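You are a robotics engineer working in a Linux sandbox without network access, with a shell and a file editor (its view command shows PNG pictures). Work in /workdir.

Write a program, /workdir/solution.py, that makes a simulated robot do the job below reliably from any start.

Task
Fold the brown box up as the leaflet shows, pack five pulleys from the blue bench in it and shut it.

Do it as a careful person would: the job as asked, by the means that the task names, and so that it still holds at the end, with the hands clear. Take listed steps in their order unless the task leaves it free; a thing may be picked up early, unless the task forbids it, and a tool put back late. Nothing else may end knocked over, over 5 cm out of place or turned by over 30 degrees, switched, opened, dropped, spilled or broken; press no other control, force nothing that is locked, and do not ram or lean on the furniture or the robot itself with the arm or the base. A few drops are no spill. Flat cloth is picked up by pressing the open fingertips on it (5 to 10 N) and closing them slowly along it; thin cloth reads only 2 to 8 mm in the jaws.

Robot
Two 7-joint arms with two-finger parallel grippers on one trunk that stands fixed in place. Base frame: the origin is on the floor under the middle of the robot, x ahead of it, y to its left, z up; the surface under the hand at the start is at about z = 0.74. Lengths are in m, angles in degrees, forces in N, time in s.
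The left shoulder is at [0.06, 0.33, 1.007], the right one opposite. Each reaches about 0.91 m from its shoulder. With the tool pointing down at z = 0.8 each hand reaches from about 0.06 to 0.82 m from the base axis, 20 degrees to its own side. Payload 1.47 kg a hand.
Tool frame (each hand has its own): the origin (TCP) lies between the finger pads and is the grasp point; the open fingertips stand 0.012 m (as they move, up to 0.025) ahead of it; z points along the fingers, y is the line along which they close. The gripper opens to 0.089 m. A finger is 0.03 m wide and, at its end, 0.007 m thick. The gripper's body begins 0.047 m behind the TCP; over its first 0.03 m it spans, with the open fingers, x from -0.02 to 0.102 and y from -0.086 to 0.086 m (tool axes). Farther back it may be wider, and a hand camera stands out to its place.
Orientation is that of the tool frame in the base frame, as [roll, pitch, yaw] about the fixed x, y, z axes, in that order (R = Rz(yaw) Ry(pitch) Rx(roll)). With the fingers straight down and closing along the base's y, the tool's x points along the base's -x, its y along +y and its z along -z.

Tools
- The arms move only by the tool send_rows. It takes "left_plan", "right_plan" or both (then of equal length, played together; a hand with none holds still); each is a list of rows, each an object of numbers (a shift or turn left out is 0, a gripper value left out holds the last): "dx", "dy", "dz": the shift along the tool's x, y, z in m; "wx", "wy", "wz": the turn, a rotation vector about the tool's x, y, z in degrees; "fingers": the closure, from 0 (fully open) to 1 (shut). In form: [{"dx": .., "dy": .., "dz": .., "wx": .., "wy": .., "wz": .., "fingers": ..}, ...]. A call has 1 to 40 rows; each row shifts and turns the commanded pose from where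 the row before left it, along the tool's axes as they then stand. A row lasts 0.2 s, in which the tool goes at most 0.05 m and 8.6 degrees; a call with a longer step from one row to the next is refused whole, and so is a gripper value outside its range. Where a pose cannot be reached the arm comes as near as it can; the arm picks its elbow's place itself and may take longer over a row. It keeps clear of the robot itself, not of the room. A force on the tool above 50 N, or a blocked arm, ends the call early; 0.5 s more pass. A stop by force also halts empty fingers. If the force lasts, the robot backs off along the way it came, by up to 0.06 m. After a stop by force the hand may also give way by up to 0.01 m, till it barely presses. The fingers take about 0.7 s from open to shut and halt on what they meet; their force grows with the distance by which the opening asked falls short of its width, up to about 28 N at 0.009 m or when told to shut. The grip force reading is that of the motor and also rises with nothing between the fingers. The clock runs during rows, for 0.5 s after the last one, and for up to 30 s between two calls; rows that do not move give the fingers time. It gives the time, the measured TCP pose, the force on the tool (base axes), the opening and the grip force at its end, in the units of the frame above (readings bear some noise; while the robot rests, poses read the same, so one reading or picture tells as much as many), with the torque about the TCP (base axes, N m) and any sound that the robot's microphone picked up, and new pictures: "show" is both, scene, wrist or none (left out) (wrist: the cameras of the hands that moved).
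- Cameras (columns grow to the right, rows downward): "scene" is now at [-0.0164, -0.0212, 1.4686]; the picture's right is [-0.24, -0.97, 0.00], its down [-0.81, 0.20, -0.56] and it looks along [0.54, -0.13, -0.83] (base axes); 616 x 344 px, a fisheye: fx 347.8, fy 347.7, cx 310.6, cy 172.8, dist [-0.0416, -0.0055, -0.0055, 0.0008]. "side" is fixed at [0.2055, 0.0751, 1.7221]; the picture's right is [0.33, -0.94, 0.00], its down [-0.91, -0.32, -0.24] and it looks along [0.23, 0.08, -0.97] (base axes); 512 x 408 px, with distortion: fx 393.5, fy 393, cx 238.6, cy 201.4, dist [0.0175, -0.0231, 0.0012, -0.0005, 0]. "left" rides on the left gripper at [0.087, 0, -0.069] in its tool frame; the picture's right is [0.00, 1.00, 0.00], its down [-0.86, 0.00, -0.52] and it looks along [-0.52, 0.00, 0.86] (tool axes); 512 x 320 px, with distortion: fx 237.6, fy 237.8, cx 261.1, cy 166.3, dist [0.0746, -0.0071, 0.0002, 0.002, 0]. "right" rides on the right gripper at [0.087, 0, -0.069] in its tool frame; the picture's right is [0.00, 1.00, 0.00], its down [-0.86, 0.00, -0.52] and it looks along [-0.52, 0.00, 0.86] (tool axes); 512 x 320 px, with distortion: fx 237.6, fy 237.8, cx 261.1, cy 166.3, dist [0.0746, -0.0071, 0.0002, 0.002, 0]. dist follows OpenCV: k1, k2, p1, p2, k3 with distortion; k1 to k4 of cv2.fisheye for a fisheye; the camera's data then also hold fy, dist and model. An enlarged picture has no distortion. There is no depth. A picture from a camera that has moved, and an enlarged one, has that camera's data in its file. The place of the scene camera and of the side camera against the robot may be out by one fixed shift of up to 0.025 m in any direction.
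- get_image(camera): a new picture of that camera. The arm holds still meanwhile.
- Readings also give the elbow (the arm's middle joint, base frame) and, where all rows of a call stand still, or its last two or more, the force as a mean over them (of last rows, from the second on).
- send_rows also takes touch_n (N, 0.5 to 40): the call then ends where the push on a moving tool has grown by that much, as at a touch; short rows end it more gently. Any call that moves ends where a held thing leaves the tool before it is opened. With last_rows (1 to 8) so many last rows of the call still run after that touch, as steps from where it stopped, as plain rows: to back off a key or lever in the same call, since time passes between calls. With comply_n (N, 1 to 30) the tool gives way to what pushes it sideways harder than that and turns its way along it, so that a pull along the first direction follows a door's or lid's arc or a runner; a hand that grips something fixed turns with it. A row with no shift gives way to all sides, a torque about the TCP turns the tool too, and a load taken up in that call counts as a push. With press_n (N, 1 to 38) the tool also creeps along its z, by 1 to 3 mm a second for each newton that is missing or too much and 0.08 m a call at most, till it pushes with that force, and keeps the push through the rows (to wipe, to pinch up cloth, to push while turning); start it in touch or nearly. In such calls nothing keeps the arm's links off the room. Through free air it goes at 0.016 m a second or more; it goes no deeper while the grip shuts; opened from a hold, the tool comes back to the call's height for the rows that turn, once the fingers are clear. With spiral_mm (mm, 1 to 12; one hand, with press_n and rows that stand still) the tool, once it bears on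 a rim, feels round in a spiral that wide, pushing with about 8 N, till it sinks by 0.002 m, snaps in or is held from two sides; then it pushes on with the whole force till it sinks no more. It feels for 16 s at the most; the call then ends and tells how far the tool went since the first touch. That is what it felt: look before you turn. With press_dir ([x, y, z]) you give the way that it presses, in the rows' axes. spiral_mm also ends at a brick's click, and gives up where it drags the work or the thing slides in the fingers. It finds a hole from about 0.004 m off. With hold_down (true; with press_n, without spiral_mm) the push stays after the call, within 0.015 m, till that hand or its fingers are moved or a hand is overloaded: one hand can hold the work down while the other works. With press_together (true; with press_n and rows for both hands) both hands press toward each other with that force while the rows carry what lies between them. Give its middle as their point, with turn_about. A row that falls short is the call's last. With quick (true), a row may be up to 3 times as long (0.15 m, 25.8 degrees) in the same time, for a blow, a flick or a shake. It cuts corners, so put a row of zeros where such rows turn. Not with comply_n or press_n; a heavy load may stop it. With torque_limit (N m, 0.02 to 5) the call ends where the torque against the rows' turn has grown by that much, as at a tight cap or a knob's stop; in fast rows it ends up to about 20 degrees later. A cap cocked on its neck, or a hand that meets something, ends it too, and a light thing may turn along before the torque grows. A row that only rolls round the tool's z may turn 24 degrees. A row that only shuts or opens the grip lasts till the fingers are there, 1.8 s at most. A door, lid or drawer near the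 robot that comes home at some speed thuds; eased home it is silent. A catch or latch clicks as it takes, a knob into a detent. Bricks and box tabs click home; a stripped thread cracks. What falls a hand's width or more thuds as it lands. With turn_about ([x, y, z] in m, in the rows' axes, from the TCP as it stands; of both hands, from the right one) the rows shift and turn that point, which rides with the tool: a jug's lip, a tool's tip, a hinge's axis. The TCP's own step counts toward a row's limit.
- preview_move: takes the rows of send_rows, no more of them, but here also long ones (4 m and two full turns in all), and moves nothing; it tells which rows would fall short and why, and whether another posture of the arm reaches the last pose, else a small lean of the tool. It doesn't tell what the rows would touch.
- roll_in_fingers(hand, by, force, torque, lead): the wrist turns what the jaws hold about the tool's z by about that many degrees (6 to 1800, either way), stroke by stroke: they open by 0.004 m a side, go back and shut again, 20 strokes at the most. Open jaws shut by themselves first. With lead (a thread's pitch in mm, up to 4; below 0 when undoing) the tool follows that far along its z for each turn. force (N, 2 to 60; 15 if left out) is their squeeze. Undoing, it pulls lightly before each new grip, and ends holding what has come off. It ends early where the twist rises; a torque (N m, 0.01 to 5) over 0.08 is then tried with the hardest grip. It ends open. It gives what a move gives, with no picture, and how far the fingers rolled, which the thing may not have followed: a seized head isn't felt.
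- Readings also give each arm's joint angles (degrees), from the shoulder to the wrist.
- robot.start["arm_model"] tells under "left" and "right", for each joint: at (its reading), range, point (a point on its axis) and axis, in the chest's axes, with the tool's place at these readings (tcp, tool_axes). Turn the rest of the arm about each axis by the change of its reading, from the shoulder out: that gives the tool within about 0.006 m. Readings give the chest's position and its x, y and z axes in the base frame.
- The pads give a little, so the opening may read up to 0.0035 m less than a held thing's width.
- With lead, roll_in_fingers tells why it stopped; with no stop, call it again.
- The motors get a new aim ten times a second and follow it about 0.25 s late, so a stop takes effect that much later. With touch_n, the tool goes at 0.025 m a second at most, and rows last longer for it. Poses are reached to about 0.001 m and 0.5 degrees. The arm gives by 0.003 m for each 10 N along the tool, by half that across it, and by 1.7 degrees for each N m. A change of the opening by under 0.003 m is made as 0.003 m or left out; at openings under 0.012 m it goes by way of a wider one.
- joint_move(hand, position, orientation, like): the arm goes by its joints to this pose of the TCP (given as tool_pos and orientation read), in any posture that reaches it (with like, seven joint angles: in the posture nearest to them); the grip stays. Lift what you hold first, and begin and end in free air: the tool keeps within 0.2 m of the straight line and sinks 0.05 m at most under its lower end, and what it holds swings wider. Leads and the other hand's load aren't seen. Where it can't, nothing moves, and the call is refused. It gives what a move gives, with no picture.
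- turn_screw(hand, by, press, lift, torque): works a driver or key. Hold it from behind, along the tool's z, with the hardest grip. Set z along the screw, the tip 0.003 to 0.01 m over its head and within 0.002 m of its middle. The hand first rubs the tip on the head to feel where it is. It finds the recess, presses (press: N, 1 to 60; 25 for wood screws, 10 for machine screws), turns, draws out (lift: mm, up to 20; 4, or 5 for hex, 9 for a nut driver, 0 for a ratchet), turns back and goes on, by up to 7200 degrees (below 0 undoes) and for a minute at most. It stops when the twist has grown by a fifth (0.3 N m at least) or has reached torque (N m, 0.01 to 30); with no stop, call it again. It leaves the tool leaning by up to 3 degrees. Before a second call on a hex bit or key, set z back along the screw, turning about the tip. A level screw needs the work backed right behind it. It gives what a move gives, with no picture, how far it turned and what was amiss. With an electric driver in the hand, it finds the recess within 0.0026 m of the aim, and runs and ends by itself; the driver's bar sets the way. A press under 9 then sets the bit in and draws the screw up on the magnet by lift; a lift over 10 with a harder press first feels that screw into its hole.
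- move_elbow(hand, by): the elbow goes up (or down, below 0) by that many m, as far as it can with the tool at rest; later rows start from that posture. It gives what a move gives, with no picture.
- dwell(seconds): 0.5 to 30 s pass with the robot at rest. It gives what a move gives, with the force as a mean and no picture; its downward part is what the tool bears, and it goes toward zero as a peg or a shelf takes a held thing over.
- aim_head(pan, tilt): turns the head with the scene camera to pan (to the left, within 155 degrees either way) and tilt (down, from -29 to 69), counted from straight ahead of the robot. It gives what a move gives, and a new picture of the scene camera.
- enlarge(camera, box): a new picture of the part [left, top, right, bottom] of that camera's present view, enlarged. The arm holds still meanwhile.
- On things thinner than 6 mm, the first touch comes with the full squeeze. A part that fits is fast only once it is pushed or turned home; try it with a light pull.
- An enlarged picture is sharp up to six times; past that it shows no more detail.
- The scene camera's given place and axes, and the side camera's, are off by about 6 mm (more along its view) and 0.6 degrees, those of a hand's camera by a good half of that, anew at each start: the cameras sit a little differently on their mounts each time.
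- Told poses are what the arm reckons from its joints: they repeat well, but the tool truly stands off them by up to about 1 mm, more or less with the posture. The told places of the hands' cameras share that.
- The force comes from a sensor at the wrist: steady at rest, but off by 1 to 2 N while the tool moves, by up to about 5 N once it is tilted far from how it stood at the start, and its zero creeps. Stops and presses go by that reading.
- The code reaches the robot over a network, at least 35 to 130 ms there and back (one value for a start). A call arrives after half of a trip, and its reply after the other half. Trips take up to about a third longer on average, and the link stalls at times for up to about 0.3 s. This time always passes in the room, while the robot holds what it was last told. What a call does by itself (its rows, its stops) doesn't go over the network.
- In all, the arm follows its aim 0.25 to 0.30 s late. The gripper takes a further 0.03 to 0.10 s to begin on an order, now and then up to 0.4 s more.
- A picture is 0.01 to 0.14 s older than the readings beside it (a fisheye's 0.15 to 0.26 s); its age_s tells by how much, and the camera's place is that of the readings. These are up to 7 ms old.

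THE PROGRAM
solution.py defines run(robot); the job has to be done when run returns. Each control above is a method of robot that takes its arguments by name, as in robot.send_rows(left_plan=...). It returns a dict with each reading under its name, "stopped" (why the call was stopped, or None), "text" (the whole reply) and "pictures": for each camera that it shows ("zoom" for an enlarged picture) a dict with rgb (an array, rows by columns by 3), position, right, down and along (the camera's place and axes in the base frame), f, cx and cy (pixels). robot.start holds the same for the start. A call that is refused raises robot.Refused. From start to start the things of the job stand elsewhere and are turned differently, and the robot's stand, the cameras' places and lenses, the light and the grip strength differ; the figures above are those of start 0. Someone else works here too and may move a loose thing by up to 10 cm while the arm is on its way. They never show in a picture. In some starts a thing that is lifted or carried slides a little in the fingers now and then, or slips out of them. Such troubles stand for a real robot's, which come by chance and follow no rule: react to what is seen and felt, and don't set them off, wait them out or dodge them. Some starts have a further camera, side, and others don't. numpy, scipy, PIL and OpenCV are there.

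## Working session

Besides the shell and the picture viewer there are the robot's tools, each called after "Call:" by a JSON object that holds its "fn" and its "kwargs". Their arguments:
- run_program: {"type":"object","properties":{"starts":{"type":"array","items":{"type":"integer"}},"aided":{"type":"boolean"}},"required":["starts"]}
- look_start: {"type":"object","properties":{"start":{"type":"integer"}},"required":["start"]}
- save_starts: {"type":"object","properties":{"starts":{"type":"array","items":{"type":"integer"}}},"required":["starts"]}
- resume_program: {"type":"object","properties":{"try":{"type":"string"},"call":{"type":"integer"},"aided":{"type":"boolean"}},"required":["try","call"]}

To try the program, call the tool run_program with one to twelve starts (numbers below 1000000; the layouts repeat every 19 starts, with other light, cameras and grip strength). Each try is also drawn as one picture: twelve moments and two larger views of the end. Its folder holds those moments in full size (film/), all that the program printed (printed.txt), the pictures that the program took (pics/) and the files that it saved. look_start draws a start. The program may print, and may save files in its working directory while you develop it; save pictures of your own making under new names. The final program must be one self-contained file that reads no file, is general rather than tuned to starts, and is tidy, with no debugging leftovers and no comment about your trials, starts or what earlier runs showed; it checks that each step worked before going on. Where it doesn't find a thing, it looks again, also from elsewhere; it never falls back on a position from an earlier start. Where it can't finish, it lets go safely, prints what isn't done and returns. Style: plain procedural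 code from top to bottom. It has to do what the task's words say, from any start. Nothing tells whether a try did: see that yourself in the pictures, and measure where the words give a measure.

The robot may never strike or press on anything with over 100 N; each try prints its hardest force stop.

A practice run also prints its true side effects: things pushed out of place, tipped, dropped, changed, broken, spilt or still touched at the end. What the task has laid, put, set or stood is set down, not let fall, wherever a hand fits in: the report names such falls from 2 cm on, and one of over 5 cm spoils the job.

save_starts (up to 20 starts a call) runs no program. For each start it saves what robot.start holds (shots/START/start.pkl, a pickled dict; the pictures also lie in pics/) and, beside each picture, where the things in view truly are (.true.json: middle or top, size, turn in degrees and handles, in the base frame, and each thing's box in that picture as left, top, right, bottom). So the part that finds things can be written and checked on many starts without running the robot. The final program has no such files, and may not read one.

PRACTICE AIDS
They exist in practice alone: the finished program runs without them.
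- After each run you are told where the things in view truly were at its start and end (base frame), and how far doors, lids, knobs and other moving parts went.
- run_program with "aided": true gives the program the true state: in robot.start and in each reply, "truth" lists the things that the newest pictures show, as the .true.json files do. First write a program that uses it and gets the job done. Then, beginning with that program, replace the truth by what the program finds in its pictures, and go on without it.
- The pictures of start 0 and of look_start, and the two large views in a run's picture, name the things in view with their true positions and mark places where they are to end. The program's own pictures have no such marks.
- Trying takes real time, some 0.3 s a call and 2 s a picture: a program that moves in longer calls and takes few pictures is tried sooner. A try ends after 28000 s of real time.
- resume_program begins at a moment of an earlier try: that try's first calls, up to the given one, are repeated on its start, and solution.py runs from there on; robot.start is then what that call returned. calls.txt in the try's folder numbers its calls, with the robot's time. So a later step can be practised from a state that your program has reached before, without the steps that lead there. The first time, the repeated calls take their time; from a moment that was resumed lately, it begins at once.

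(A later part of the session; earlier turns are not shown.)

```bash
cd /workdir && cat dev/vision.py
```

```text
# ---------------------------------------------------------------- the model of the blank

def both_ways(half):
    return list(half) + [(-u, v) for u, v in reversed(half)]


def blank_panels():
    """For each panel: the panel that carries it, the way it points when flat, and its outline from the hinge on."""
    top, inner = -WALL_HINGE - WALL_HEIGHT, -WALL_HINGE - WALL_HEIGHT - WALL_TOP
    lid = WALL_HINGE + WALL_HEIGHT
    panels = {
        "base": (None, None, both_ways([(SIDE_HINGE, -WALL_HINGE), (SIDE_HINGE, WALL_HINGE)])),
        "front wall": ("base", -V, both_ways([(0.0935, -WALL_HINGE), (0.0935, top)])),
        "wall top": ("front wall", -V, both_ways([(0.090, top), (0.090, inner)])),
        "inner wall": ("wall top", -V, both_ways([(0.0895, inner), (0.087, inner - INNER_WALL)])),
        "back wall": ("base", V, both_ways([(0.092, WALL_HINGE), (0.092, lid)])),
        "lid": ("back wall", V, both_ways([(WING_HINGE, lid), (WING_HINGE, LID_END)])),
        "flap": ("lid", V, both_ways([(0.082, LID_END), (0.070, LID_END + FLAP_LENGTH)])),
    }
    rim, wing = SIDE_HINGE + SIDE_WIDTH, WING_HINGE + WING_WIDTH
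    outlines = {
        "side": [(SIDE_HINGE, FRONT_EAR_HINGE), (rim, FRONT_EAR_HINGE), (rim, BACK_EAR_HINGE), (SIDE_HINGE, BACK_EAR_HINGE)],
        "front ear": [(0.095, FRONT_EAR_HINGE), (0.095, -0.1528), (0.128, -0.1528), (0.138, -0.1328), (0.138, FRONT_EAR_HINGE)],
        "back ear": [(0.095, BACK_EAR_HINGE), (0.095, 0.1485), (0.128, 0.1485), (0.138, 0.1285), (0.138, BACK_EAR_HINGE)],
        "wing": [(WING_HINGE, 0.153), (0.102, 0.156), (0.113, 0.168), (0.122, 0.183), (wing, 0.197), (wing, 0.305), (WING_HINGE, 0.321)],
    }
    for side, name in SIDES.items():
        for part, carrier, flat in (("side", "base", side * U), ("front ear", name + " side", -V),
                                    ("back ear", name + " side", V), ("wing", "lid", side * U)):
            panels[f"{name} {part}"] = (carrier, flat, [(side * u, v) for u, v in outlines[part]])
    return {name: (carrier, flat, np.c_[outline, np.full(len(outline), CARD / 2)]) for name, (carrier, flat, outline) in panels.items()}


SIDES = {-1: "near", 1: "far"}
PANELS = blank_panels()


def folded_panels(place, folds):
    """The corners of each panel's two faces in the base frame, with the box at a place and folded by the given angles."""
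    frames, faces = {}, []
    for name, (carrier, flat, outline) in PANELS.items():
        if carrier is None:
            frames[name] = (turn(Z, place[2]), np.array([place[0], place[1], BENCH_Z]))
        else:
            rotation, shift = frames[carrier]
            fold = turn(np.cross(flat, Z), folds.get(name, 0))
            frames[name] = (rotation @ fold, shift + rotation @ (outline[0] - fold @ outline[0]))
        rotation, shift = frames[name]
        faces.append(np.array([outline - CARD / 2 * Z, outline + CARD / 2 * Z]) @ rotation.T + shift)
    return faces


def edge_samples():
    """Points along all edges, each as two corners (counted over all panels) and its share of the way between them."""
    samples, first = [], 0
    for _, _, outline in PANELS.values():
        for a in range(len(outline)):
            b = (a + 1) % len(outline)
            count = round(np.linalg.norm(outline[b] - outline[a]) / 0.007)
            samples += [(first + a, first + b, (k + 0.5) / count) for k in range(count)]
        first += len(outline)
    a, b, share = zip(*samples)
    return np.array(a), np.array(b), np.array(share)[:, None]


EDGE_FROM, EDGE_TO, EDGE_SHARE = edge_samples()


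def edge_points(faces, slide=0.0):
    corners = np.concatenate(faces, axis=1)
    return corners[:, EDGE_FROM] + (EDGE_SHARE + slide) * (corners[:, EDGE_TO] - corners[:, EDGE_FROM])


# ---------------------------------------------------------------- seeing

BLUE, BROWN = 0.09, 0.27
MOUNT_SPREAD = {"scene": [0.015] * 3 + [0.6] * 3, "left": [0.004] * 3 + [0.35] * 3, "right": [0.004] * 3 + [0.35] * 3}


def view_of(camera, picture):
    """A picture with its warmth: red against blue, counted from the blue of the bench."""
    rgb = cv2.GaussianBlur(picture["rgb"].astype(np.float32), (0, 0), 0.8)
    warmth = (rgb[..., 0] - rgb[..., 2]) / (rgb[..., 0] + rgb[..., 2] + 10)
    warmth -= S.bench_warmth.setdefault(camera, np.median(warmth[warmth < np.percentile(warmth, 8) + 0.05]))
    sign = np.float32(warmth < BLUE) - np.float32(warmth > BROWN)
    return SimpleNamespace(camera=camera, warmth=warmth, sign=sign, light=rgb.mean(axis=2), **picture)


def snapshot(camera):
    return view_of(camera, S.robot.get_image(camera=camera)["pictures"][camera])


def project(view, points):
    """The pixels at which points show. A mount is a camera's shift and turn from where it is told to be."""
    mount = S.mounts[view.camera]
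    local = ((points - view.position) @ np.array([view.right, view.down, view.along]).T - mount[:3]) @ turn(mount[3:], 1)
    flat = local[..., :2] / np.maximum(local[..., 2:], 1e-3)
    radius = np.linalg.norm(flat, axis=-1, keepdims=True) + 1e-9
    k = view.dist
    if view.model == "fisheye":
        angle = np.arctan(radius)
        flat = flat * angle / radius * np.polyval([*k[3::-1], 1], angle ** 2)
    else:
        flat = flat * np.minimum(1, 2.5 / radius)
        square = np.minimum(radius, 2.5) ** 2
        flat = flat * (np.polyval([k[4], k[1], k[0], 1], square) + 2 * flat @ [[k[3]], [k[2]]]) + square * [k[3], k[2]]
    return flat * [view.f, view.fy] + [view.cx, view.cy]


def sample(image, pixels, outside=np.nan):
    pixels = pixels.astype(np.float32)
    return cv2.remap(image, pixels[..., 0], pixels[..., 1], cv2.INTER_LINEAR, borderValue=outside)


def bench_grid(xs, ys, height):
    return np.stack(np.broadcast_arrays(xs[:, None], ys, BENCH_Z + height), axis=-1)


def silhouette(view, faces):
    mask = np.zeros(view.warmth.shape, np.uint8)
    for corners in faces:
        cv2.fillConvexPoly(mask, cv2.convexHull(np.round(16 * project(view, corners.reshape(-1, 3))).astype(np.int32)), 1, shift=4)
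    return mask.astype(np.float32)


def match_outline(view, faces, reach):
    """Pairs points of the model's outline with the nearest change from card to bench, up to a reach away."""
    points = edge_points(faces)
    pixels = project(view, points)
    along = project(view, edge_points(faces, 0.01))[0] - pixels[0]
    normal = along[:, ::-1] * [1, -1] / (np.linalg.norm(along, axis=1, keepdims=True) + 1e-9)
    index, normal = np.tile(np.arange(len(normal)), 2), np.r_[normal, -normal]
    face = np.argmax(np.sum(pixels[:, index] * normal, axis=2), axis=0)
    pixels = pixels[face, index]
    steps = np.arange(-40, 40.1, 0.5)
    rays = pixels[:, None] + steps[:, None] * normal[:, None]
    covered = sample(silhouette(view, faces), rays[:, np.isin(steps, (2, 4))], 1).max(axis=1) > 0.2
    warmth = sample(view.warmth, rays)
    inside, outside, here, ahead = warmth[:, :-11], warmth[:, 11:], warmth[:, 5:-6], warmth[:, 6:-5]
    middle = (inside + outside) / 2
    crossing = (inside > BROWN) & (outside < BLUE) & (here >= middle) & (ahead < middle)
    offsets = np.where(crossing, steps[5:-6] + 0.5 * (here - middle) / np.maximum(here - ahead, 1e-6), np.inf)
    offset = offsets[np.arange(len(offsets)), np.argmin(np.abs(offsets), axis=1)]
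    scale = np.linalg.norm(points[face, index] - view.position, axis=1) / view.f
    good = ~covered & (np.abs(offset) * scale < reach)
    return face[good], index[good], normal[good], (np.sum(pixels * normal, axis=1) + offset)[good]


def fit_box(views, loose, calibrate=(), reach=0.025):
    """Fits the model's outline to pictures: its place, the loose folds and the mounts of the named cameras."""
    guess = np.r_[box_place(), [S.folds.get(name, 0) for name in loose], np.zeros(6 * len(calibrate))]
    spread = np.r_[0.03, 0.03, 6, np.full(len(loose), 5), [value for camera in calibrate for value in MOUNT_SPREAD[camera]]]

    def adopt(change):
        values = guess + change * spread
        set_box(*values[:3])
        S.folds.update(zip(loose, values[3:]))
        S.mounts.update(zip(calibrate, values[3 + len(loose):].reshape(-1, 6)))
        return folded_panels(box_place(), S.folds)

    def errors(change, matches):
        points = edge_points(adopt(change))
        return np.concatenate([change] + [np.sum(project(view, points[face, index]) * normal, axis=1) - seen
                                          for view, (face, index, normal, seen) in zip(views, matches)])

    change = np.r_[np.zeros(3 + len(loose)), [value for camera in calibrate for value in S.mounts[camera] / MOUNT_SPREAD[camera]]]
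    for span in np.geomspace(reach, 0.003, 5):
        faces = adopt(change)
        matches = [match_outline(view, faces, span) for view in views]
        change = least_squares(errors, change, args=(matches,), loss="soft_l1", max_nfev=8, ftol=1e-4).x
    return int(np.sum(np.abs(errors(change, matches)[len(change):]) < 1.5))


def search_box(view):
    """Finds the box anywhere on the bench, to a centimetre or two; tells how well it fits there (0 to 1)."""
    cell = 0.005
    xs, ys = np.arange(-0.2, 1.3, cell), np.arange(-0.9, 1.2, cell)
    warmth = sample(view.warmth, project(view, bench_grid(xs, ys, CARD)))
    brown, blue = np.float32(warmth > BROWN), np.float32(warmth < BLUE)
    middle, best = S.origin[:2], 0
    for yaw in range(-75, 76, 3):
        shape = np.zeros((191, 191), np.uint8)
        for corners in folded_panels((*middle, yaw), S.folds):
            rays = corners[0] - view.position
            shadow = view.position[:2] + rays[:, :2] * (BENCH_Z - view.position[2]) / rays[:, 2:] - middle
            cv2.fillConvexPoly(shape, np.round(shadow[:, ::-1] / cell + 95).astype(np.int32), 1)
        rim = cv2.dilate(shape, np.ones((9, 9))) - shape
        score = cv2.filter2D(brown, -1, np.float32(shape / shape.sum())) * cv2.filter2D(blue, -1, np.float32(rim / rim.sum()))
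        row, column = np.unravel_index(np.argmax(score), score.shape)
        if score[row, column] > best:
            best = score[row, column]
            set_box(xs[row], ys[column], yaw)
    return best


def bare_share(view):
    """The share of the model's silhouette in which the bench shows instead of card."""
    card = cv2.erode(silhouette(view, folded_panels(box_place(), S.folds)), np.ones((3, 3)))
    return np.sum(card * (view.warmth < BLUE / 2)) / max(card.sum(), 1)


def mismatch(views, folds):
    """By how many pixels the model covers more bench than card. The floor before the bench is brown too and does not count."""
    floor = [bench_grid(S.edge - np.array([0, 0.15]), y + np.array([0, 0.1]), 0) for y in np.arange(-0.2, 0.7, 0.1)]
    faces = folded_panels(box_place(), folds) + floor
    return sum(np.sum(silhouette(view, faces) * view.sign) for view in views)


def scan_fold(views, name):
    """The angle of a fold that suits the pictures best; the present one, unless another is clearly better."""
    def cost(change):
        return (100 + 2 * abs(change)) * (change != 0) + mismatch(views, {**S.folds, name: S.folds[name] + change})

    return S.folds[name] + min(np.arange(-round(max(S.folds[name], 0) / 10) - 1, 3) * 10, key=cost)


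def disc(radius, cell, hole=0.0):
    steps = np.arange(-round(radius / cell), round(radius / cell) + 1) * cell
    distance = np.hypot(steps[:, None], steps)
    shape = np.float32((distance <= radius) & (distance >= hole))
    return shape / shape.sum()


def find_pulleys(views):
    """The middles of the pulleys: grey discs of their size with a dark bore. Earlier views count first."""
    cell, fine = 0.002, 0.0005
    xs, ys, steps = np.arange(0.1, 0.8, cell), np.arange(-0.6, 0.6, cell), np.arange(-48, 49) * fine
    found = []
    for view in views:
        warmth = sample(view.warmth, project(view, bench_grid(xs, ys, PULLEY_HEIGHT / 2)))
        grey, clear = np.float32((warmth > 0.06) & (warmth < BROWN)), np.float32((warmth <= 0.06) | (warmth >= BROWN))
        score = cv2.filter2D(grey, -1, disc(0.022, cell)) * cv2.filter2D(clear, -1, disc(0.040, cell, 0.034))
        while score.max() > 0.7:
            row, column = np.unravel_index(np.argmax(score), score.shape)
            fit = score[row, column]
            cv2.circle(score, (int(column), int(row)), round(0.04 / cell), 0, -1)
            light = sample(view.light, project(view, bench_grid(xs[row] + steps, ys[column] + steps, PULLEY_HEIGHT)))
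            bore = cv2.filter2D(light, -1, disc(0.004, fine)) / cv2.filter2D(light, -1, disc(0.012, fine, 0.008))
            bore = np.nan_to_num(bore, nan=1)[24:-24, 24:-24]
            middle = np.array([xs[row], ys[column]]) + steps[24:-24][list(np.unravel_index(np.argmin(bore), bore.shape))]
            if bore.min() < (0.7 if fit > 0.85 else 0.4) and all(np.linalg.norm(middle - other) > 0.04 for other in found):
                found.append(middle)
    return found


def find_bench_edge(views):
    """The x of the bench's front edge, seen from above."""
    xs, ys = np.arange(0.12, S.origin[0], 0.001), np.arange(-0.15, 0.55, 0.005)
    fronts = []
    for view in views:
        warmth = sample(view.warmth, project(view, bench_grid(xs, ys, 0)))
        blue = cv2.erode(np.uint8(warmth < BLUE), np.ones((15, 1)), anchor=(0, 0))
        first = np.argmax(blue, axis=0)
        fronts += [xs[row] for column, row in enumerate(first) if row > 3 and np.isfinite(warmth[row - 4, column])]
    fronts = np.array(fronts)
    support = np.sum(np.abs(fronts[:, None] - fronts) < 0.004, axis=1)
    if len(fronts) == 0 or support.max() < 15:
        raise Failed("the bench's edge is not in view")
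    return float(np.mean(fronts[np.abs(fronts - fronts[np.argmax(support)]) < 0.004]))


def watch():
    """Takes both hands up to where their cameras overlook the work, and gives the views of all cameras."""
    x = min(S.origin[0] + 0.08, 0.56)
    ys = {"left": np.clip(S.origin[1] + 0.22, 0.3, 0.55), "right": np.clip(S.origin[1] - 0.2, -0.15, 0)}
    posts = {hand: above((x, ys[hand]), 0.28, grip_axes(180, -15), SHUT) for hand in HANDS}
    for hand in HANDS:
        unpin(hand)
    try:
        move_hands({hand: [above(S.aim[hand][0], max(S.aim[hand][0][2] - BENCH_Z, 0.16), S.aim[hand][1]), posts[hand]] for hand in HANDS})
    except OutOfReach:
        for hand in HANDS:
            with suppress(OutOfReach):
                move(hand, [above(S.aim[hand][0], 0.25, S.aim[hand][1], SHUT)])
            travel(hand, posts[hand])
    S.aim = {hand: pose(hand) for hand in HANDS}
    S.views = [snapshot(camera) for camera in CAMERAS]
    return S.views


def locate(expected):
    """Measures the box's place and the named folds, each of which lies between its last and its expected angle."""
    views, place, before = watch(), box_place(), S.folds
    fits = []
    for share, search in itertools.product((1, 0.6, 0) if expected else (1,), (False, True)):
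        set_box(*place)
        S.folds = {**before, **{name: share * angle + (1 - share) * before.get(name, 0) for name, angle in expected.items()}}
        if not search or bare_share(views[0]) > 0.03 and search_box(views[0]):
            fit_box(views, list(expected))
            fits.append((mismatch(views, S.folds) + 300 * (share < 1), box_place(), S.folds))
    _, place, S.folds = min(fits, key=lambda fit: fit[0])
    set_box(*place)
    scanned = {name: scan_fold(views, name) for name in expected}
    if any(angle != S.folds[name] for name, angle in scanned.items()):
        S.folds.update(scanned)
        fit_box(views, list(expected))
    return views
```

```bash
cd /workdir && sed -n 1,420p dev/steps.py
```

```text
# ---------------------------------------------------------------- ways of handling

def pin(hand, point, axes, newtons, height=CARD):
    """Presses the card down on the bench with the shut fingertips, and keeps pressing."""
    goal = at([*point, height + 0.003], axes, SHUT, lowest_part(axes))
    move(hand, [(goal[0] + 0.07 * Z, *goal[1:])])
    S.aim[hand] = pose(hand)
    check_box_in_place()
    feel_to(hand, goal)
    press(hand, newtons)
    relief = force(hand) * [0.00055, 0.00055, 0]
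    move(hand, [moved(hand, relief)])
    S.pins[hand] = (0.002 + 0.0003 * newtons) * Z - relief
    press(hand, newtons, rows=2, hold_down=True)


def check_box_in_place():
    if bare_share(snapshot("scene")) > 0.04:
        raise Failed("the box has moved")


def pinch(hand, point, axes, gap):
    """Slides the fingers over a panel's edge and shuts them on it."""
    move(hand, [at(point - 0.065 * axes[:, 2], axes, closure(gap))])
    S.aim[hand] = pose(hand)
    feel_to(hand, at(point, axes))
    move(hand, [at(point, axes, SHUT)])
    if S.now[hand + "_finger_gap"] < 0.001:
        raise Failed("the fingers missed the card")


def let_go(hand, gap=0.04):
    position, axes = S.aim[hand]
    move(hand, [(position, axes, closure(gap))])
    move(hand, [(position - 0.07 * axes[:, 2], axes, None)])


def on_panel(hinge, angle, lever, axes, depth, flat=-V):
    """The waypoint for pushing onward a panel that stands at an angle from the way it points when flat."""
    return touching(hinge + lever * (Z * sin(angle) + flat * cos(angle)), flat * sin(angle) - Z * cos(angle), axes, depth - CARD / 2)


def back_off():
    """Lets go of the card and draws both hands back along their fingers."""
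    for hand in HANDS:
        with suppress(Failed):
            resync(hand)
            unpin(hand)
            position, axes = S.aim[hand]
            if 0.001 < S.now[hand + "_finger_gap"] < 0.02:
                move(hand, [(position, axes, closure(0.03))])
            move(hand, [(position - 0.05 * axes[:, 2], axes, None)], step=0.015)
        S.aim[hand] = pose(hand)


def pulley_grip(pulley, others):
    """The way to hold a pulley that keeps the fingers farthest from the others."""
    def room(yaw):
        closing = grip_axes(yaw)[:2, 1]
        return min([np.linalg.norm(pulley + side * 0.04 * closing - other) for other in others for side in (-1, 1)] + [0.06])
    return grip_axes(max((180, 200, 160, 220, 140, 240, 260), key=room))


def holds_pulley():
    return abs(S.now["right_finger_gap"] - 2 * PULLEY_RADIUS) < 0.006


def reach_for_pulley(pulley, others):
    """Looks at a pulley again from close by, and takes the open fingers down round it."""
    axes = pulley_grip(pulley, others)
    move("right", [above(pulley, 0.11, axes, closure(0.075))])
    S.aim["right"] = pose("right")
    near = [seen for seen in find_pulleys([snapshot("right")]) if np.linalg.norm(seen - pulley) < 0.02]
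    if not near:
        raise Failed("the pulley has moved")
    move("right", [above(near[0], 0.06, axes)])
    feel_to("right", above(near[0], 0.0255, axes))


def lower_pulley():
    """Goes straight down until the pulley touches, the last of the way very slowly."""
    position, axes = S.aim["right"]
    if not move("right", [above(position, 0.034, axes)], step=0.004, touch_n=3):
        move("right", [above(position, 0.019, axes)], step=0.0012, touch_n=3)


def carry_pulley(pulley, others, spot, axes, height):
    """Takes a pulley at a height to a spot and sets it down there, or else back where it lay."""
    reach_for_pulley(pulley, others)
    home, home_axes = S.aim["right"]
    try:
        move("right", [(home, home_axes, closure(gap)) for gap in (0.058, 0.053, 0.048, 0.043, 0)])
        if not holds_pulley():
            raise Failed("the fingers missed the pulley")
        move("right", [above(home, height, home_axes), above(spot, height, axes)])
        if not holds_pulley():
            raise Failed("the pulley slipped out")
        lower_pulley()
        if holds_pulley() and pose("right")[0][2] > BENCH_Z + 0.045:
            raise Failed("the pulley met something on its way down")
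    except Failed:
        if holds_pulley():
            with suppress(Failed):
                move("right", [above(S.aim["right"][0], height, S.aim["right"][1]), above(home, height, home_axes)])
            lower_pulley()
        raise
    finally:
        move("right", [moved("right", [0, 0, 0], closure(0.06))])
        lift_hand("right")


def sort_pulleys():
    """The pulleys in the box, in the box's frame, and those outside it."""
    inside, outside = [], []
    for pulley in find_pulleys(S.views[::-1]):
        local = S.axes[:2, :2].T @ (pulley - S.origin[:2])
        if np.abs(local).max() < SIDE_HINGE:
            inside.append(local)
        else:
            outside.append(pulley)
    return inside, outside


def look_for_pulleys():
    """Adds views from other places, as long as a pulley is missing."""
    x, y = S.origin[:2]
    for spot in ((x - 0.05, -0.25), (x + 0.1, -0.25), (x + 0.1, y - 0.2), (x, y - 0.05)):
        if sum(map(len, sort_pulleys())) >= PULLEY_COUNT:
            return
        move("right", [above(spot, 0.22, grip_axes(180, -15), OPEN)])
        S.aim["right"] = pose("right")
        S.views.append(snapshot("right"))


# ---------------------------------------------------------------- laying out the work

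def find_blank():
    move_hands({hand: [above((min(S.aim[hand][0][0], 0.42), S.aim[hand][0][1]), 0.34, S.aim[hand][1], OPEN)] for hand in HANDS})
    travel("right", above((0.35, -0.38), 0.31, grip_axes(180)))
    travel("left", above((0.30, 0.58), 0.31, grip_axes(270)))
    for pan, tilt in ((8, 57), (30, 50), (-15, 50)):
        note(S.robot.aim_head(pan=pan, tilt=tilt))
        scene = snapshot("scene")
        if search_box(scene) > 0.4:
            fit_box([scene], [], reach=0.04)
            views = watch()
            fit_box(views[1:], [], reach=0.05)
            fit_box(views, [], ["scene"], reach=0.05)
            return views
    raise Failed("the blank is not in view")


def in_the_way(points, margin=0.0):
    """Which points lie where the box is to be worked on, or on its way there."""
    points = np.reshape(points, (-1, 2))
    path = np.concatenate([edge_points(folded_panels(place, S.folds))[0, :, :2] for place in np.linspace(box_place(), S.goal, 9)])
    return (points[:, 1] > BLANK_Y - 0.255 - margin) | (cKDTree(path).query(points)[0] < 0.04 + margin)


def clear_the_way():
    """Moves the pulleys that are in the way to free spots on the bench."""
    pulleys = sort_pulleys()[1]
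    xs, ys = np.arange(S.edge, S.edge + 0.40, 0.005), np.arange(-0.36, 0, 0.005)
    bench = np.any([sample(view.warmth, project(view, bench_grid(xs, ys, 0))) < BLUE for view in S.views], axis=0)
    room = 0.005 * cv2.distanceTransform(np.pad(np.uint8(bench), 1), cv2.DIST_L2, 5)[1:-1, 1:-1]
    spots = bench_grid(xs, ys, 0)[room > 0.042, :2]
    spots = spots[(spots[:, 0] < 0.62) & ~in_the_way(spots, 0.012)]
    for index in np.argsort([-pulley[1] for pulley in pulleys]):
        pulley, others = pulleys[index], pulleys[:index] + pulleys[index + 1:]
        if in_the_way(pulley, 0.004).any():
            if len(spots) == 0:
                raise Failed("there is no free spot for a pulley")
            spot = max(spots, key=lambda s: min([0.085] + [np.linalg.norm(s - o) for o in others]) - 0.01 * np.linalg.norm(s - pulley))
            carry_pulley(pulley, others, spot, pulley_grip(spot, others), 0.055)
            pulleys[index] = spot


def drag_box():
    """Slides the box to its place under both hands' fingertips. The hand with the longer way presses harder, lest it slip."""
    points = {"left": np.array([0, 0.2, CARD]), "right": np.array([0, -0.125, CARD])}
    axes = {"left": grip_axes(270), "right": grip_axes(180, -15, -15)}
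    if S.folds.get("front wall", 0) > 5:
        points["right"], axes["right"] = np.array([0, -0.035, CARD]), S.axes @ grip_axes(270, 0, -15)
    tracks = {hand: np.array([turn(Z, yaw) @ points[hand] + [x, y, BENCH_Z] - axes[hand] @ lowest_part(axes[hand])
                              for x, y, yaw in np.linspace(box_place(), S.goal, 9)]) for hand in HANDS}
    ways = {hand: np.linalg.norm(track[-1] - track[0]) for hand, track in tracks.items()}
    leads = {hand: np.zeros(3) for hand in HANDS}

    def follow(stages, height, **options):
        return move_hands({hand: [(point + leads[hand] + height * Z, axes[hand], SHUT) for point in tracks[hand][stages]] for hand in HANDS}, **options)

    follow([0], 0.12)
    follow([0], 0.07)
    S.aim = {hand: pose(hand) for hand in HANDS}
    check_box_in_place()
    if follow([0], 0.003, touch_n=7):
        raise Failed("the fingers met something on their way")
    follow([0], -0.003, step=0.002)
    for last, stages in ((0, [0]), (0, [1]), (1, [2, 3]), (3, [4, 5]), (5, [6, 7, 8]), (8, [8]), (8, [8])):
        for hand in HANDS:
            lag = tracks[hand][last] - pose(hand)[0]
            lag[2] = 0.0005 * (force(hand)[2] - 4 - 8 * ways[hand] / max(ways.values()))
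            leads[hand] += np.clip(0.8 * lag, -0.003, 0.003)
        follow(stages, -0.003, step=0.01)
    leads = {hand: np.zeros(3) for hand in HANDS}
    follow([8], 0.002, step=0.002)
    follow([8], 0.1)
    set_box(*S.goal)


def calibrate_cameras():
    """Finds how the cameras sit on their mounts from views of the flat blank with the hands turned two ways."""
    move_hands({"left": [at([0.03, 0.30, 0.16], grip_axes(270), OPEN)], "right": [at([0.03, -0.04, 0.16], grip_axes(270), OPEN)]})
    hold(0.5)
    turned = [snapshot(hand) for hand in HANDS]
    fit_box(locate({}) + turned, [], CAMERAS, reach=0.012)


# ---------------------------------------------------------------- the sides and their ears

def pad_pose(hinge, inward, length, angle, lean, axes, depth):
    """The waypoint at which the open gripper's outer pad bears on a panel that stands at an angle about its hinge."""
    axes = turn(np.cross(inward, Z), lean) @ axes
    outward = -inward * cos(angle) + Z * sin(angle)
    normal = inward * sin(angle) + Z * cos(angle)
    edge = hinge + length * outward + CARD / 2 * (Z - normal)
    slope = min(lean, 90 - angle)
    point = edge + 0.011 * (inward * sin(slope) - Z * cos(slope)) + depth * (inward * cos(slope) + Z * sin(slope))
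    return at(point, axes, OPEN, np.array([lowest_part(axes)[0], -HALF_GAP * np.sign((axes.T @ inward)[1]), OPEN_TIP]))


def score_far_side():
    """Starts the far side's crease: one hand holds it down, the other tilts the blank up by its overhanging edge."""
    def pad(angle, depth):
        return pad_pose(np.array([SIDE_HINGE, -0.06, 0]), U, 2 * SIDE_HINGE + SIDE_WIDTH, angle, 20, grip_axes(270, 0, -15), depth)

    pin("left", (SIDE_HINGE + SIDE_WIDTH / 2 + 0.004, 0.07), grip_axes(270, 0, 15), 35)
    approach("right", pad(0, -0.008), 0.08)
    move("right", [pad(0, 0.007)], step=0.006)
    move("right", [pad(a, 0.007) for a in (1, 2, 5, 10, 16, 22, 28, 34, 40, 46, 52)], step=0.025)
    hold(2)
    move("right", [pad(a, 0.0) for a in range(45, 0, -5)] + [pad(0, -0.008)], step=0.025)


def fold_side(side):
    """Folds a side right over with the open gripper's pad and holds it there, so that it stands when it springs back."""
    if side < 0:
        pin("left", (0, 0.07), grip_axes(270, 0, 20), 35)
        hand, v, axes = "right", -0.05, grip_axes(270, 0, -20)
    else:
        pin("right", (0, -0.07), grip_axes(270, 0, -20), 35)
        hand, v, axes = "left", 0.06, grip_axes(270, 0, 15)

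    def pad(angle, depth):
        return pad_pose(np.array([side * SIDE_HINGE, v, 0]), -side * U, SIDE_WIDTH, angle, np.interp(angle, [60, 100], [20, 0]), axes, depth)

    start, bite = max(S.folds.get(SIDES[side] + " side", 0), 0), 0.0055 if side < 0 else 0.003
    first = pad(start, 0)
    approach(hand, (first[0] + 0.011 * side * S.axes @ U, *first[1:]))
    move(hand, [pad(start, bite)], step=0.006)
    move(hand, [pad(a, np.interp(a, [30, 90, 140], [bite, 0.003, 0])) for a in np.linspace(start, 161, 16)[1:]], step=0.012)
    hold(6)
    move(hand, [pad(a, -0.002) for a in np.linspace(151, 80, 5)], step=0.02)
    lift_hand(hand, 0.05)


def fold_ear(hand, side, hinge_v, first_lean, last_lean):
    """Swings an ear far round with the shut fingers and holds it there. They push low and near its tip, lest the side tip over."""
    along, inward = np.sign(hinge_v) * V, -side * U
    hinge = np.array([side * SIDE_HINGE, hinge_v, 0.007])

    def finger(angle, slack=0.0):
        axes = grip_axes(270, *(np.interp(angle, [15, 75], leans) for leans in zip(first_lean, last_lean)))
        normal = inward * cos(angle) - along * sin(angle)
        behind = 0.0105 * abs(cos(angle)) + 0.0165 * abs(sin(angle)) + slack
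        point = hinge + np.interp(angle, [60, 100], [0.051, 0.035]) * (along * cos(angle) + inward * sin(angle)) - behind * normal
        return at(point + (axes @ (TIP - lowest_part(axes)))[2] * Z, axes, SHUT)

    approach(hand, finger(-25, 0.012))
    if move(hand, [finger(a) for a in np.linspace(-25, 158, 14)], step=0.018, touch_n=10):
        raise Failed("the ear is caught")
    hold(3)
    last = finger(80, 0.006)
    move(hand, [finger(115, 0.002), last, (last[0] + 0.07 * Z, *last[1:])])


def stand_side(hand, side, v, axes):
    """Pushes a side upright again from outside."""
    def finger(u):
        return at([side * u, v, 0.036], axes, SHUT)

    approach(hand, finger(SIDE_HINGE + 0.04), 0.05)
    move(hand, [finger(SIDE_HINGE + 0.007)], step=0.012)
    move(hand, [finger(SIDE_HINGE + 0.02), moved(hand, [side * 0.013, 0, 0.05])])


def fold_back_ear(side):
    pin("right", (0, -0.07), grip_axes(270, 0, -20), 35)
    fold_ear("left", side, BACK_EAR_HINGE, *(((0, 15), (0, 15)) if side > 0 else ((0, 35), (10, 15))))


def fold_front_ear(side):
    pin("left", (0, 0.135), grip_axes(270, 0, 20), 30)
    fold_ear("right", side, FRONT_EAR_HINGE, (0, -15), (0, -15))
    stand_side("right", side, -0.05, grip_axes(270, 0, -15))


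# ---------------------------------------------------------------- the front and back walls

FRONT_HINGE, BACK_HINGE = np.array([0, -WALL_HINGE, CARD / 2]), np.array([0, WALL_HINGE, CARD / 2])
LID_HINGE = BACK_HINGE + WALL_HEIGHT * Z


def tilt_box(hand, grip, axes, hinge, angle):
    """Starts a wall's crease: pinches a side and tilts the box by it, while the other hand holds the wall down."""
    other, away = HANDS[hand == "left"], np.sign(hinge[1])

    def tilt_to(goal, **options):
        swing(hand, hinge, -away * U, goal - angle_between(S.axes @ axes, S.aim[hand][1]), **options)

    pinch(hand, grip, axes, 0.045)
    with suppress(OutOfReach):
        tilt_to(angle)
    hold(5)
    tilt_to(angle - 20)
    unpin(other)
    move(other, [moved(other, [0, away * 0.01, 0.02]), moved(other, [0, away * 0.06, 0.19])], step=0.02)
    tilt_to(12)
    tilt_to(0, touch_n=6)
    let_go(hand)


def score_front_wall():
    pin("right", (0, -0.138), grip_axes(180, 0, -25), 35)
    tilt_box("left", np.array([SIDE_HINGE, 0.06, 0.025]), grip_axes(270, 0, 20), FRONT_HINGE, 42)


def roll_front_wall():
    """The right hand raises the wall and bends it over; the left rolls the inner wall down until its tabs click home."""
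    outside, inside = grip_axes(180, 0, -40), grip_axes(180, 0, 40)
    foot = FRONT_HINGE + 0.025 * U
    top = foot + WALL_HEIGHT * Z
    knee = top + WALL_TOP * V - 0.05 * U
    back = np.array([knee[0], -WALL_HINGE - CARD / 2, 0.025])
    bent_over = S.folds.get("wall top", 0) + S.folds.get("inner wall", 0) > 80
    pin("left", (0.025, 0.05), grip_axes(180, 0, 25), 30)
    if bent_over:
        approach("right", touching(back, -V, outside, -0.05))
        move("right", [touching(back, -V, outside, 0.001)], step=0.005)
    else:
        approach("right", at(foot + [0, -0.125, 0.010], outside, SHUT))
        move("right", [at(foot + [0, -0.100, 0.010], outside)] + [on_panel(foot, a, 0.088, outside, 0.002) for a in np.linspace(18, 88, 9)], step=0.012)
        move("right", [on_panel(top, a, np.interp(a, [100, 150, 180], [0.041, 0.039, 0.030]), outside, np.interp(a, [100, 180], [0.002, 0]))
                       for a in range(100, 181, 10)], step=0.004)
    unpin("left")
    move("left", [moved("left", 0.07 * Z)])
    approach("left", on_panel(knee, 180, 0.035, inside, -0.01), 0.03)
    move("left", [on_panel(knee, a, 0.035, inside, 0.003) for a in (180, 190, 200)], step=0.004)
    if not bent_over:
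        move("right", [moved("right", [0, -0.01, 0.01]), touching(back + 0.035 * Z + 0.05 * U, -V, outside, -0.025), touching(back, -V, outside, -0.02)], step=0.02)
        move("right", [touching(back, -V, outside, 0.001)], step=0.005)
    move("left", [on_panel(knee, a, 0.035, inside, 0.003) for a in np.linspace(208, 260, 8)], step=0.004)
    squeezes = 0
    while squeezes < 14 and force("left")[1] < (29 if (where("left") - where("right"))[1] < 0.021 else 34):
        move_hands({"left": [moved("left", [0, -0.0025, 0.0009])], "right": [moved("right", [0, 0.002, -0.0009])]}, step=0.002)
        squeezes += 1
    for _ in range(12):
        if S.clicks >= 2 or where("left")[2] < 0.011:
            break
        move_hands({"left": [moved("left", -0.0018 * Z)], "right": [moved("right", 0.0008 * Z)]}, step=0.001)
    move_hands({"left": [moved("left", [0, 0.05, 0.015])], "right": [moved("right", -0.045 * V)]}, step=0.005)


def seat_tabs():
    pin("right", (0, -0.0915), grip_axes(180), 33, 0.053)


def score_back_wall():
    pin("left", (0.03, 0.136), grip_axes(180, 0, 40), 35)
    tilt_box("right", np.array([-SIDE_HINGE, -0.03, 0.028]), grip_axes(270, 0, -45), BACK_HINGE, 56)


# ---------------------------------------------------------------- the lid

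def raise_lid():
    """Stands the back wall up by the lid's flap, then starts the creases of the wings and the flap by twisting them."""
    place, along = box_place(), grip_axes(180, 0, 90)
    flap_hinge = np.array([0, LID_END, CARD / 2])
    pin("right", (0, -0.02), grip_axes(180, 0, -20), 30)
    slope = S.folds["back wall"] + 2
    lid_frame(slope)
    move("left", [at([0, 0.42, 0.10], grip_axes(180, 0, 75))])
    pinch("left", flap_hinge + 0.014 * V, along, 0.06)
    swing("left", BACK_HINGE, U, 92 - slope)
    hold(5)
    swing("left", BACK_HINGE, U, -62)
    let_go("left", 0.06)
    set_box(*place)
    lid_frame(30)
    for side in SIDES:
        hinge = np.array([side * WING_HINGE, 0.285, CARD / 2])
        pinch("left", hinge + side * 0.027 * U, along, 0.08)
        swing("left", hinge, -side * V, 95)
        hold(2)
        swing("left", hinge, side * V, 40)
        let_go("left", 0.02)
    pinch("left", flap_hinge + 0.014 * V, along, 0.08)
    swing("left", flap_hinge, U, 75)
    swing("left", BACK_HINGE, U, -28)
    let_go("left", 0.03)
    set_box(*place)


def press_over(hinge, flat, peak):
    """Pushes a standing panel of the lid right over with the left hand's shut fingertips and holds it there."""
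    def finger(angle, depth):
        return on_panel(hinge, angle, np.interp(angle, [100, 150], [0.028, 0.019]), grip_axes(180, 0, 25), depth, flat)

    first = finger(45, 0)
```

```bash
cd /workdir && sed -n 420,490p dev/steps.py; cat dev/main.py; cat dev/m1.py; diff old/dev_ctx8/steps.py dev/steps.py
```

```text
    first = finger(45, 0)
    pin("right", (0, 0.18), grip_axes(270, 0, -35), 30)
    approach("left", (first[0] + 0.02 * S.axes @ flat, *first[1:]))
    move("left", [finger(a, 0.002) for a in np.linspace(45, peak, 12)], step=0.01)
    hold(6)
    move("left", [finger(a, -0.001) for a in np.linspace(peak, 85, 6)] + [finger(75, -0.003)], step=0.008)
    move("left", [moved("left", 0.06 * Z), moved("left", [0, 0.06, 0.14])])


def crease_wing(side):
    """A wing has to stand square, or it lands on the box's side."""
    press_over(np.array([side * WING_HINGE, 0.275, CARD / 2]), side * U, 160)


def crease_flap():
    """The flap is to spring outward, since its rub on the front wall keeps the lid shut."""
    press_over(np.array([0, LID_END + 0.002, CARD / 2]), V, 105)


PLACES = np.array([(0, 0.004), (0.048, 0.046), (-0.048, 0.046), (0.048, -0.038), (-0.048, -0.038)])


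def pack():
    move("left", [above((S.origin[0], S.origin[1] + 0.40), 0.28, grip_axes(180))])
    note(S.robot.move_elbow(hand="left", by=0.2))
    inside, outside = sort_pulleys()
    outside.sort(key=lambda pulley: pulley[1])
    while outside and len(inside) < PULLEY_COUNT:
        place = max(PLACES, key=lambda p: min([0.056] + [np.linalg.norm(p - other) for other in inside]))
        carry_pulley(outside.pop(), outside, to_world([*place, 0]), S.axes @ grip_axes(180), 0.09)
        inside.append(place)


def on_corner(lid, flap, depth):
    """The waypoint at which one of the parted fingers bears on the flap, while the other keeps the lid from rising."""
    gap, angle = 0.038, 90 + lid + flap
    hinge = LID_HINGE + LID_LENGTH * (Z * cos(lid) - V * sin(lid))
    point = hinge + 0.019 * (V * cos(angle) + Z * sin(angle)) + (CARD / 2 - depth) * (V * sin(angle) - Z * cos(angle))
    return at(point, grip_axes(180, 0, -25), closure(gap), TIP + [0, gap / 2, 0])


def shut_lid():
    """The left hand swings the lid over, the right tucks the flap in and presses it home; the idle hand backs the box."""
    outside, low, behind = grip_axes(180, 0, -35), grip_axes(180, 0, -50), grip_axes(180, 0, 45)
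    front, back = np.array([0, -WALL_HINGE - CARD / 2, 0.025]), np.array([0, WALL_HINGE + CARD / 2, 0.035])
    lid = S.folds["back wall"] + S.folds.get("lid", 0) - 90
    if lid < 55:
        lid = 62
        approach("right", touching(front, -V, low, -0.015))
        check_box_in_place()
        move("right", [touching(front, -V, low)], step=0.005)
        approach("left", at(BACK_HINGE + [0, 0.255, 0.009], behind, SHUT))
        move("left", [at(BACK_HINGE + [0, 0.222, 0.009], behind)] + [on_panel(BACK_HINGE, a, 0.217, behind, 0, V) for a in np.linspace(8, 90, 14)], step=0.02)
        move("left", [on_panel(LID_HINGE, a, np.interp(a, [96, 135], [0.158, 0.11]), behind, 0, V) for a in np.linspace(96, 90 + lid, 10)], step=0.015)
        move("right", [touching(front, -V, low, -0.03), at([0, -0.17, 0.14], outside)])
        approach("right", on_corner(lid, 64, 0), 0.04)
        move("left", [moved("left", [0, 0.02, 0.03]), touching(back + 0.07 * Z, V, behind, -0.03), touching(back, V, behind, -0.025)])
    else:
        approach("left", touching(back, V, behind, -0.025))
        approach("right", on_corner(lid - 2, 80, -0.008))
    move("left", [touching(back, V, behind, 0.001)], step=0.006)
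    tuck = ((63, 80, 0.002), (66, 100, 0.005), (72, 102, 0.005), (77, 102, 0.005), (80, 100, 0.005), (82, 98, 0.004))
    move("right", [on_corner(max(angle, min(lid - 2, 80)), flap, depth) for angle, flap, depth in tuck], step=0.004)
    hold(5)
    move("right", [moved("right", -0.015 * V, closure(0.045))], step=0.004)
    move("right", [moved("right", 0.05 * Z), at([0, -0.072, 0.11], outside, SHUT)])
    move("right", [at([0, -0.072, 0.052], outside)], touch_n=6)
    hold(4)
    move("right", [moved("right", 0.02 * Z)], step=0.004)
    move("left", [moved("left", 0.02 * V)], step=0.004)
    hold(3)

# ---------------------------------------------------------------- the job

SIDE_NAMES = ("near side", "far side")
CLOSE, ROUGH = np.array([0.005, 0.02, 2.5]), np.array([0.02, 0.025, 6])


def tried(step, *arguments):
    """Does a step; where it goes wrong, lets go of the card. Tells whether it ran to its end."""
    place = box_place()
    try:
        step(*arguments)
        return True
    except (Failed, S.robot.Refused) as reason:
        print(f"{step.__name__} was broken off: {reason}")
        set_box(*place)
        back_off()
        return False


def make_ready(tolerance):
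    """Sees to it that no pulley is in the way and that the box lies at its place."""
    for _ in range(8):
        if in_the_way(sort_pulleys()[1]).any():
            tried(clear_the_way)
        elif np.any(np.abs(S.goal - box_place()) > tolerance):
            tried(drag_box)
        else:
            return
        locate({})
    raise Failed("the box could not be brought to its place")


def attempt(step, *arguments, expected, loose=(), tolerance=ROUGH, done=lambda: True):
    """Does a step and looks at the result until each expected fold (name: angle, least angle) stands."""
    for _ in range(4):
        if tolerance is not None:
            make_ready(tolerance)
        tried(step, *arguments)
        locate({**{name: S.folds[name] for name in loose}, **{name: angle for name, (angle, _) in expected.items()}})
        if done() and all(S.folds[name] >= least for name, (_, least) in expected.items()):
            return
    raise Failed(f"{step.__name__} did not work")


def lay_out():
    """The blank is to lie square, with its near side a little over the bench's edge."""
    def measure_edge():
        S.edge = find_bench_edge(survey[1:])
        S.goal = np.array([S.edge + SIDE_HINGE + SIDE_WIDTH - OVERHANG, BLANK_Y, 0])

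    survey = find_blank()
    measure_edge()
    tried(look_for_pulleys)
    make_ready(2 * ROUGH)
    calibrate_cameras()
    measure_edge()


def fold_sides():
    attempt(score_far_side, expected={"far side": (16, 8)}, tolerance=CLOSE)
    attempt(fold_side, -1, expected={"near side": (84, 62), "near front ear": (-12, -90), "near back ear": (-12, -90)},
            loose=["far side"], tolerance=1.3 * CLOSE)
    attempt(fold_side, 1, expected={"far side": (86, 70), "far front ear": (-10, -90), "far back ear": (-10, -90)}, loose=["near side"])


def fold_ears():
    for step, end in ((fold_back_ear, "back"), (fold_front_ear, "front")):
        for side in (1, -1):
            attempt(step, side, expected={f"{SIDES[side]} {end} ear": (87, 60)}, loose=SIDE_NAMES)


def fold_front_wall():
    attempt(score_front_wall, expected={"front wall": (19, 8)}, loose=SIDE_NAMES)
    S.folds.update({"near side": 89, "far side": 89, "near front ear": 90, "far front ear": 90})
    S.clicks = 0
    attempt(roll_front_wall, expected={"front wall": (90, 80), "wall top": (80, 0), "inner wall": (99, 0)}, done=lambda: S.clicks > 0)
    S.folds.update({"front wall": 90, "wall top": 90, "inner wall": 90})
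    attempt(seat_tabs, expected={"front wall": (90, 80)})


def fold_lid():
    S.goal[1] = BOX_Y
    attempt(score_back_wall, expected={"back wall": (18, 10)}, tolerance=np.array([0.02, 0.012, 5]))
    attempt(raise_lid, expected={"back wall": (9, -90), "near wing": (52, 30), "far wing": (52, 30), "flap": (39, 20)}, tolerance=None)
    for side in (1, -1):
        attempt(crease_wing, side, expected={SIDES[side] + " wing": (95, 89)}, loose=["back wall"], tolerance=None)
    attempt(crease_flap, expected={"flap": (60, 48)}, loose=["back wall", "near wing", "far wing"], tolerance=None)


def pack_pulleys():
    for _ in range(8):
        tried(look_for_pulleys)
        if len(sort_pulleys()[0]) >= PULLEY_COUNT:
            return
        tried(pack)
        locate({})
    raise Failed("not all pulleys could be packed")


def shut_box():
    attempt(shut_lid, expected={"back wall": (88, 80), "lid": (93, 87), "flap": (86, 0)}, tolerance=None,
            done=lambda: S.folds["back wall"] + S.folds["lid"] > 175.5)


def run(robot):
    begin(robot)
    stages = (lay_out, fold_sides, fold_ears, fold_front_wall, fold_lid, pack_pulleys, shut_box)
    for index, stage in enumerate(stages):
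        try:
            stage()
        except (Failed, robot.Refused) as reason:
            back_off()
            print(f"Stopped: {reason}. Not done: " + ", ".join(rest.__name__.replace("_", " ") for rest in stages[index:]) + ".")
            return
    print("The box is folded, packed and shut.")

_run=run
def run(robot):
    try: _run(robot);print('DONE')
    except Exception as e:
        import traceback
        traceback.print_exc(file=LOG);LOG.flush();print('END',repr(e)[:200])
269c269
<     """Swings an ear far round with the shut fingers and holds it there. The fingers never lean over the ear."""
---
>     """Swings an ear far round with the shut fingers and holds it there. They push low and near its tip, lest the side tip over."""
277c277
<         point = hinge + 0.035 * (along * cos(angle) + inward * sin(angle)) - behind * normal
---
>         point = hinge + np.interp(angle, [60, 100], [0.051, 0.035]) * (along * cos(angle) + inward * sin(angle)) - behind * normal
280,281c280,282
<     approach(hand, finger(0, 0.036))
<     move(hand, [finger(a) for a in np.linspace(0, 158, 12)], step=0.018)
---
>     approach(hand, finger(-25, 0.012))
>     if move(hand, [finger(a) for a in np.linspace(-25, 158, 14)], step=0.018, touch_n=10):
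>         raise Failed("the ear is caught")
483c484
<     move("right", [moved("right", -0.015 * V)], step=0.004)
---
>     move("right", [moved("right", -0.015 * V, closure(0.045))], step=0.004)
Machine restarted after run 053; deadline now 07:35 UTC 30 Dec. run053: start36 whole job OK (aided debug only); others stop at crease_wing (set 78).
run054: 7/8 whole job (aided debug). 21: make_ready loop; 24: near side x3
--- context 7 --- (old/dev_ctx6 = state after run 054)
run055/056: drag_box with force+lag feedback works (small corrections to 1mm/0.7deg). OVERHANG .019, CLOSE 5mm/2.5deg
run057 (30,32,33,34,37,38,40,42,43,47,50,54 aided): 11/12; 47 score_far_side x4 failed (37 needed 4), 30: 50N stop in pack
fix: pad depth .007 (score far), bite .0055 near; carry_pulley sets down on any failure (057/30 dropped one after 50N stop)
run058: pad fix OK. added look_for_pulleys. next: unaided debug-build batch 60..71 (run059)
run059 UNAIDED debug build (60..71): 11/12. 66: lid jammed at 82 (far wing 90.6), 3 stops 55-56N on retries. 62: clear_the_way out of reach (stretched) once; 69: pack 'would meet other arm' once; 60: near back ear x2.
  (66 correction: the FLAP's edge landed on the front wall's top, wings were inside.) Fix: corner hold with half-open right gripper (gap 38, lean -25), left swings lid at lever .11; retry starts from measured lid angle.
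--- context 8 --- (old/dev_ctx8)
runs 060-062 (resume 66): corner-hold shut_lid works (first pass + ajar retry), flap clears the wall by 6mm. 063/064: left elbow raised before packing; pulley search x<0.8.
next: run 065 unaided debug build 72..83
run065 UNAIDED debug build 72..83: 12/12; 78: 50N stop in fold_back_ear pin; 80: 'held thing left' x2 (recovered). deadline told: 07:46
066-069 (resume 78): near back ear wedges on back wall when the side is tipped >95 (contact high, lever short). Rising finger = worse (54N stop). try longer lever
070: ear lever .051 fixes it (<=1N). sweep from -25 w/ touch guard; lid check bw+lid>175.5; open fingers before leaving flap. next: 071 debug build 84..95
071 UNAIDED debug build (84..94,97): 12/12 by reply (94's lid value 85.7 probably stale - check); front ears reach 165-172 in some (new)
```

```bash
cd /workdir && ls runs | tail -15 && cat t.sh && grep -n "front_ear" -A3 runs/071_start89/log.txt | head -60
```

```text
068_start78
069_start78
070_start78
071_start84
071_start85
071_start86
071_start87
071_start88
071_start89
071_start90
071_start91
071_start92
071_start93
071_start94
071_start97
# t.sh RUN START FROM TO : trace between robot times
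awk -v a=$3 -v b=$4 '$1+0>=a && $1+0<=b' runs/$1_start$2/trace.txt | sed 's/\[ */[/g; s/  */ /g; s/<[a-z_]*:[0-9]*//; s/ g0//g' | cut -c1-${5:-170}
12:fold_front_ear(1,) cpu2 bare0.000 t333 box [493. 187.] -3.9 ns=84 fs=85 ffe=84
13:fold_front_ear(-1,) cpu1 bare0.000 t376 box [499. 187.] -2.3 ns=87 nfe=91 fs=85
14-score_front_wall cpu1 bare0.000 t419 box [501. 191.] -2.4 fw=19 ns=89 fs=86
15-roll_front_wall cpu3 bare0.000 t480 box [499. 193.] -0.7 fw=89 wt=80 iw=99
16-seat_tabs cpu1 bare0.000 t496 box [500. 192.] -0.9 fw=88
```

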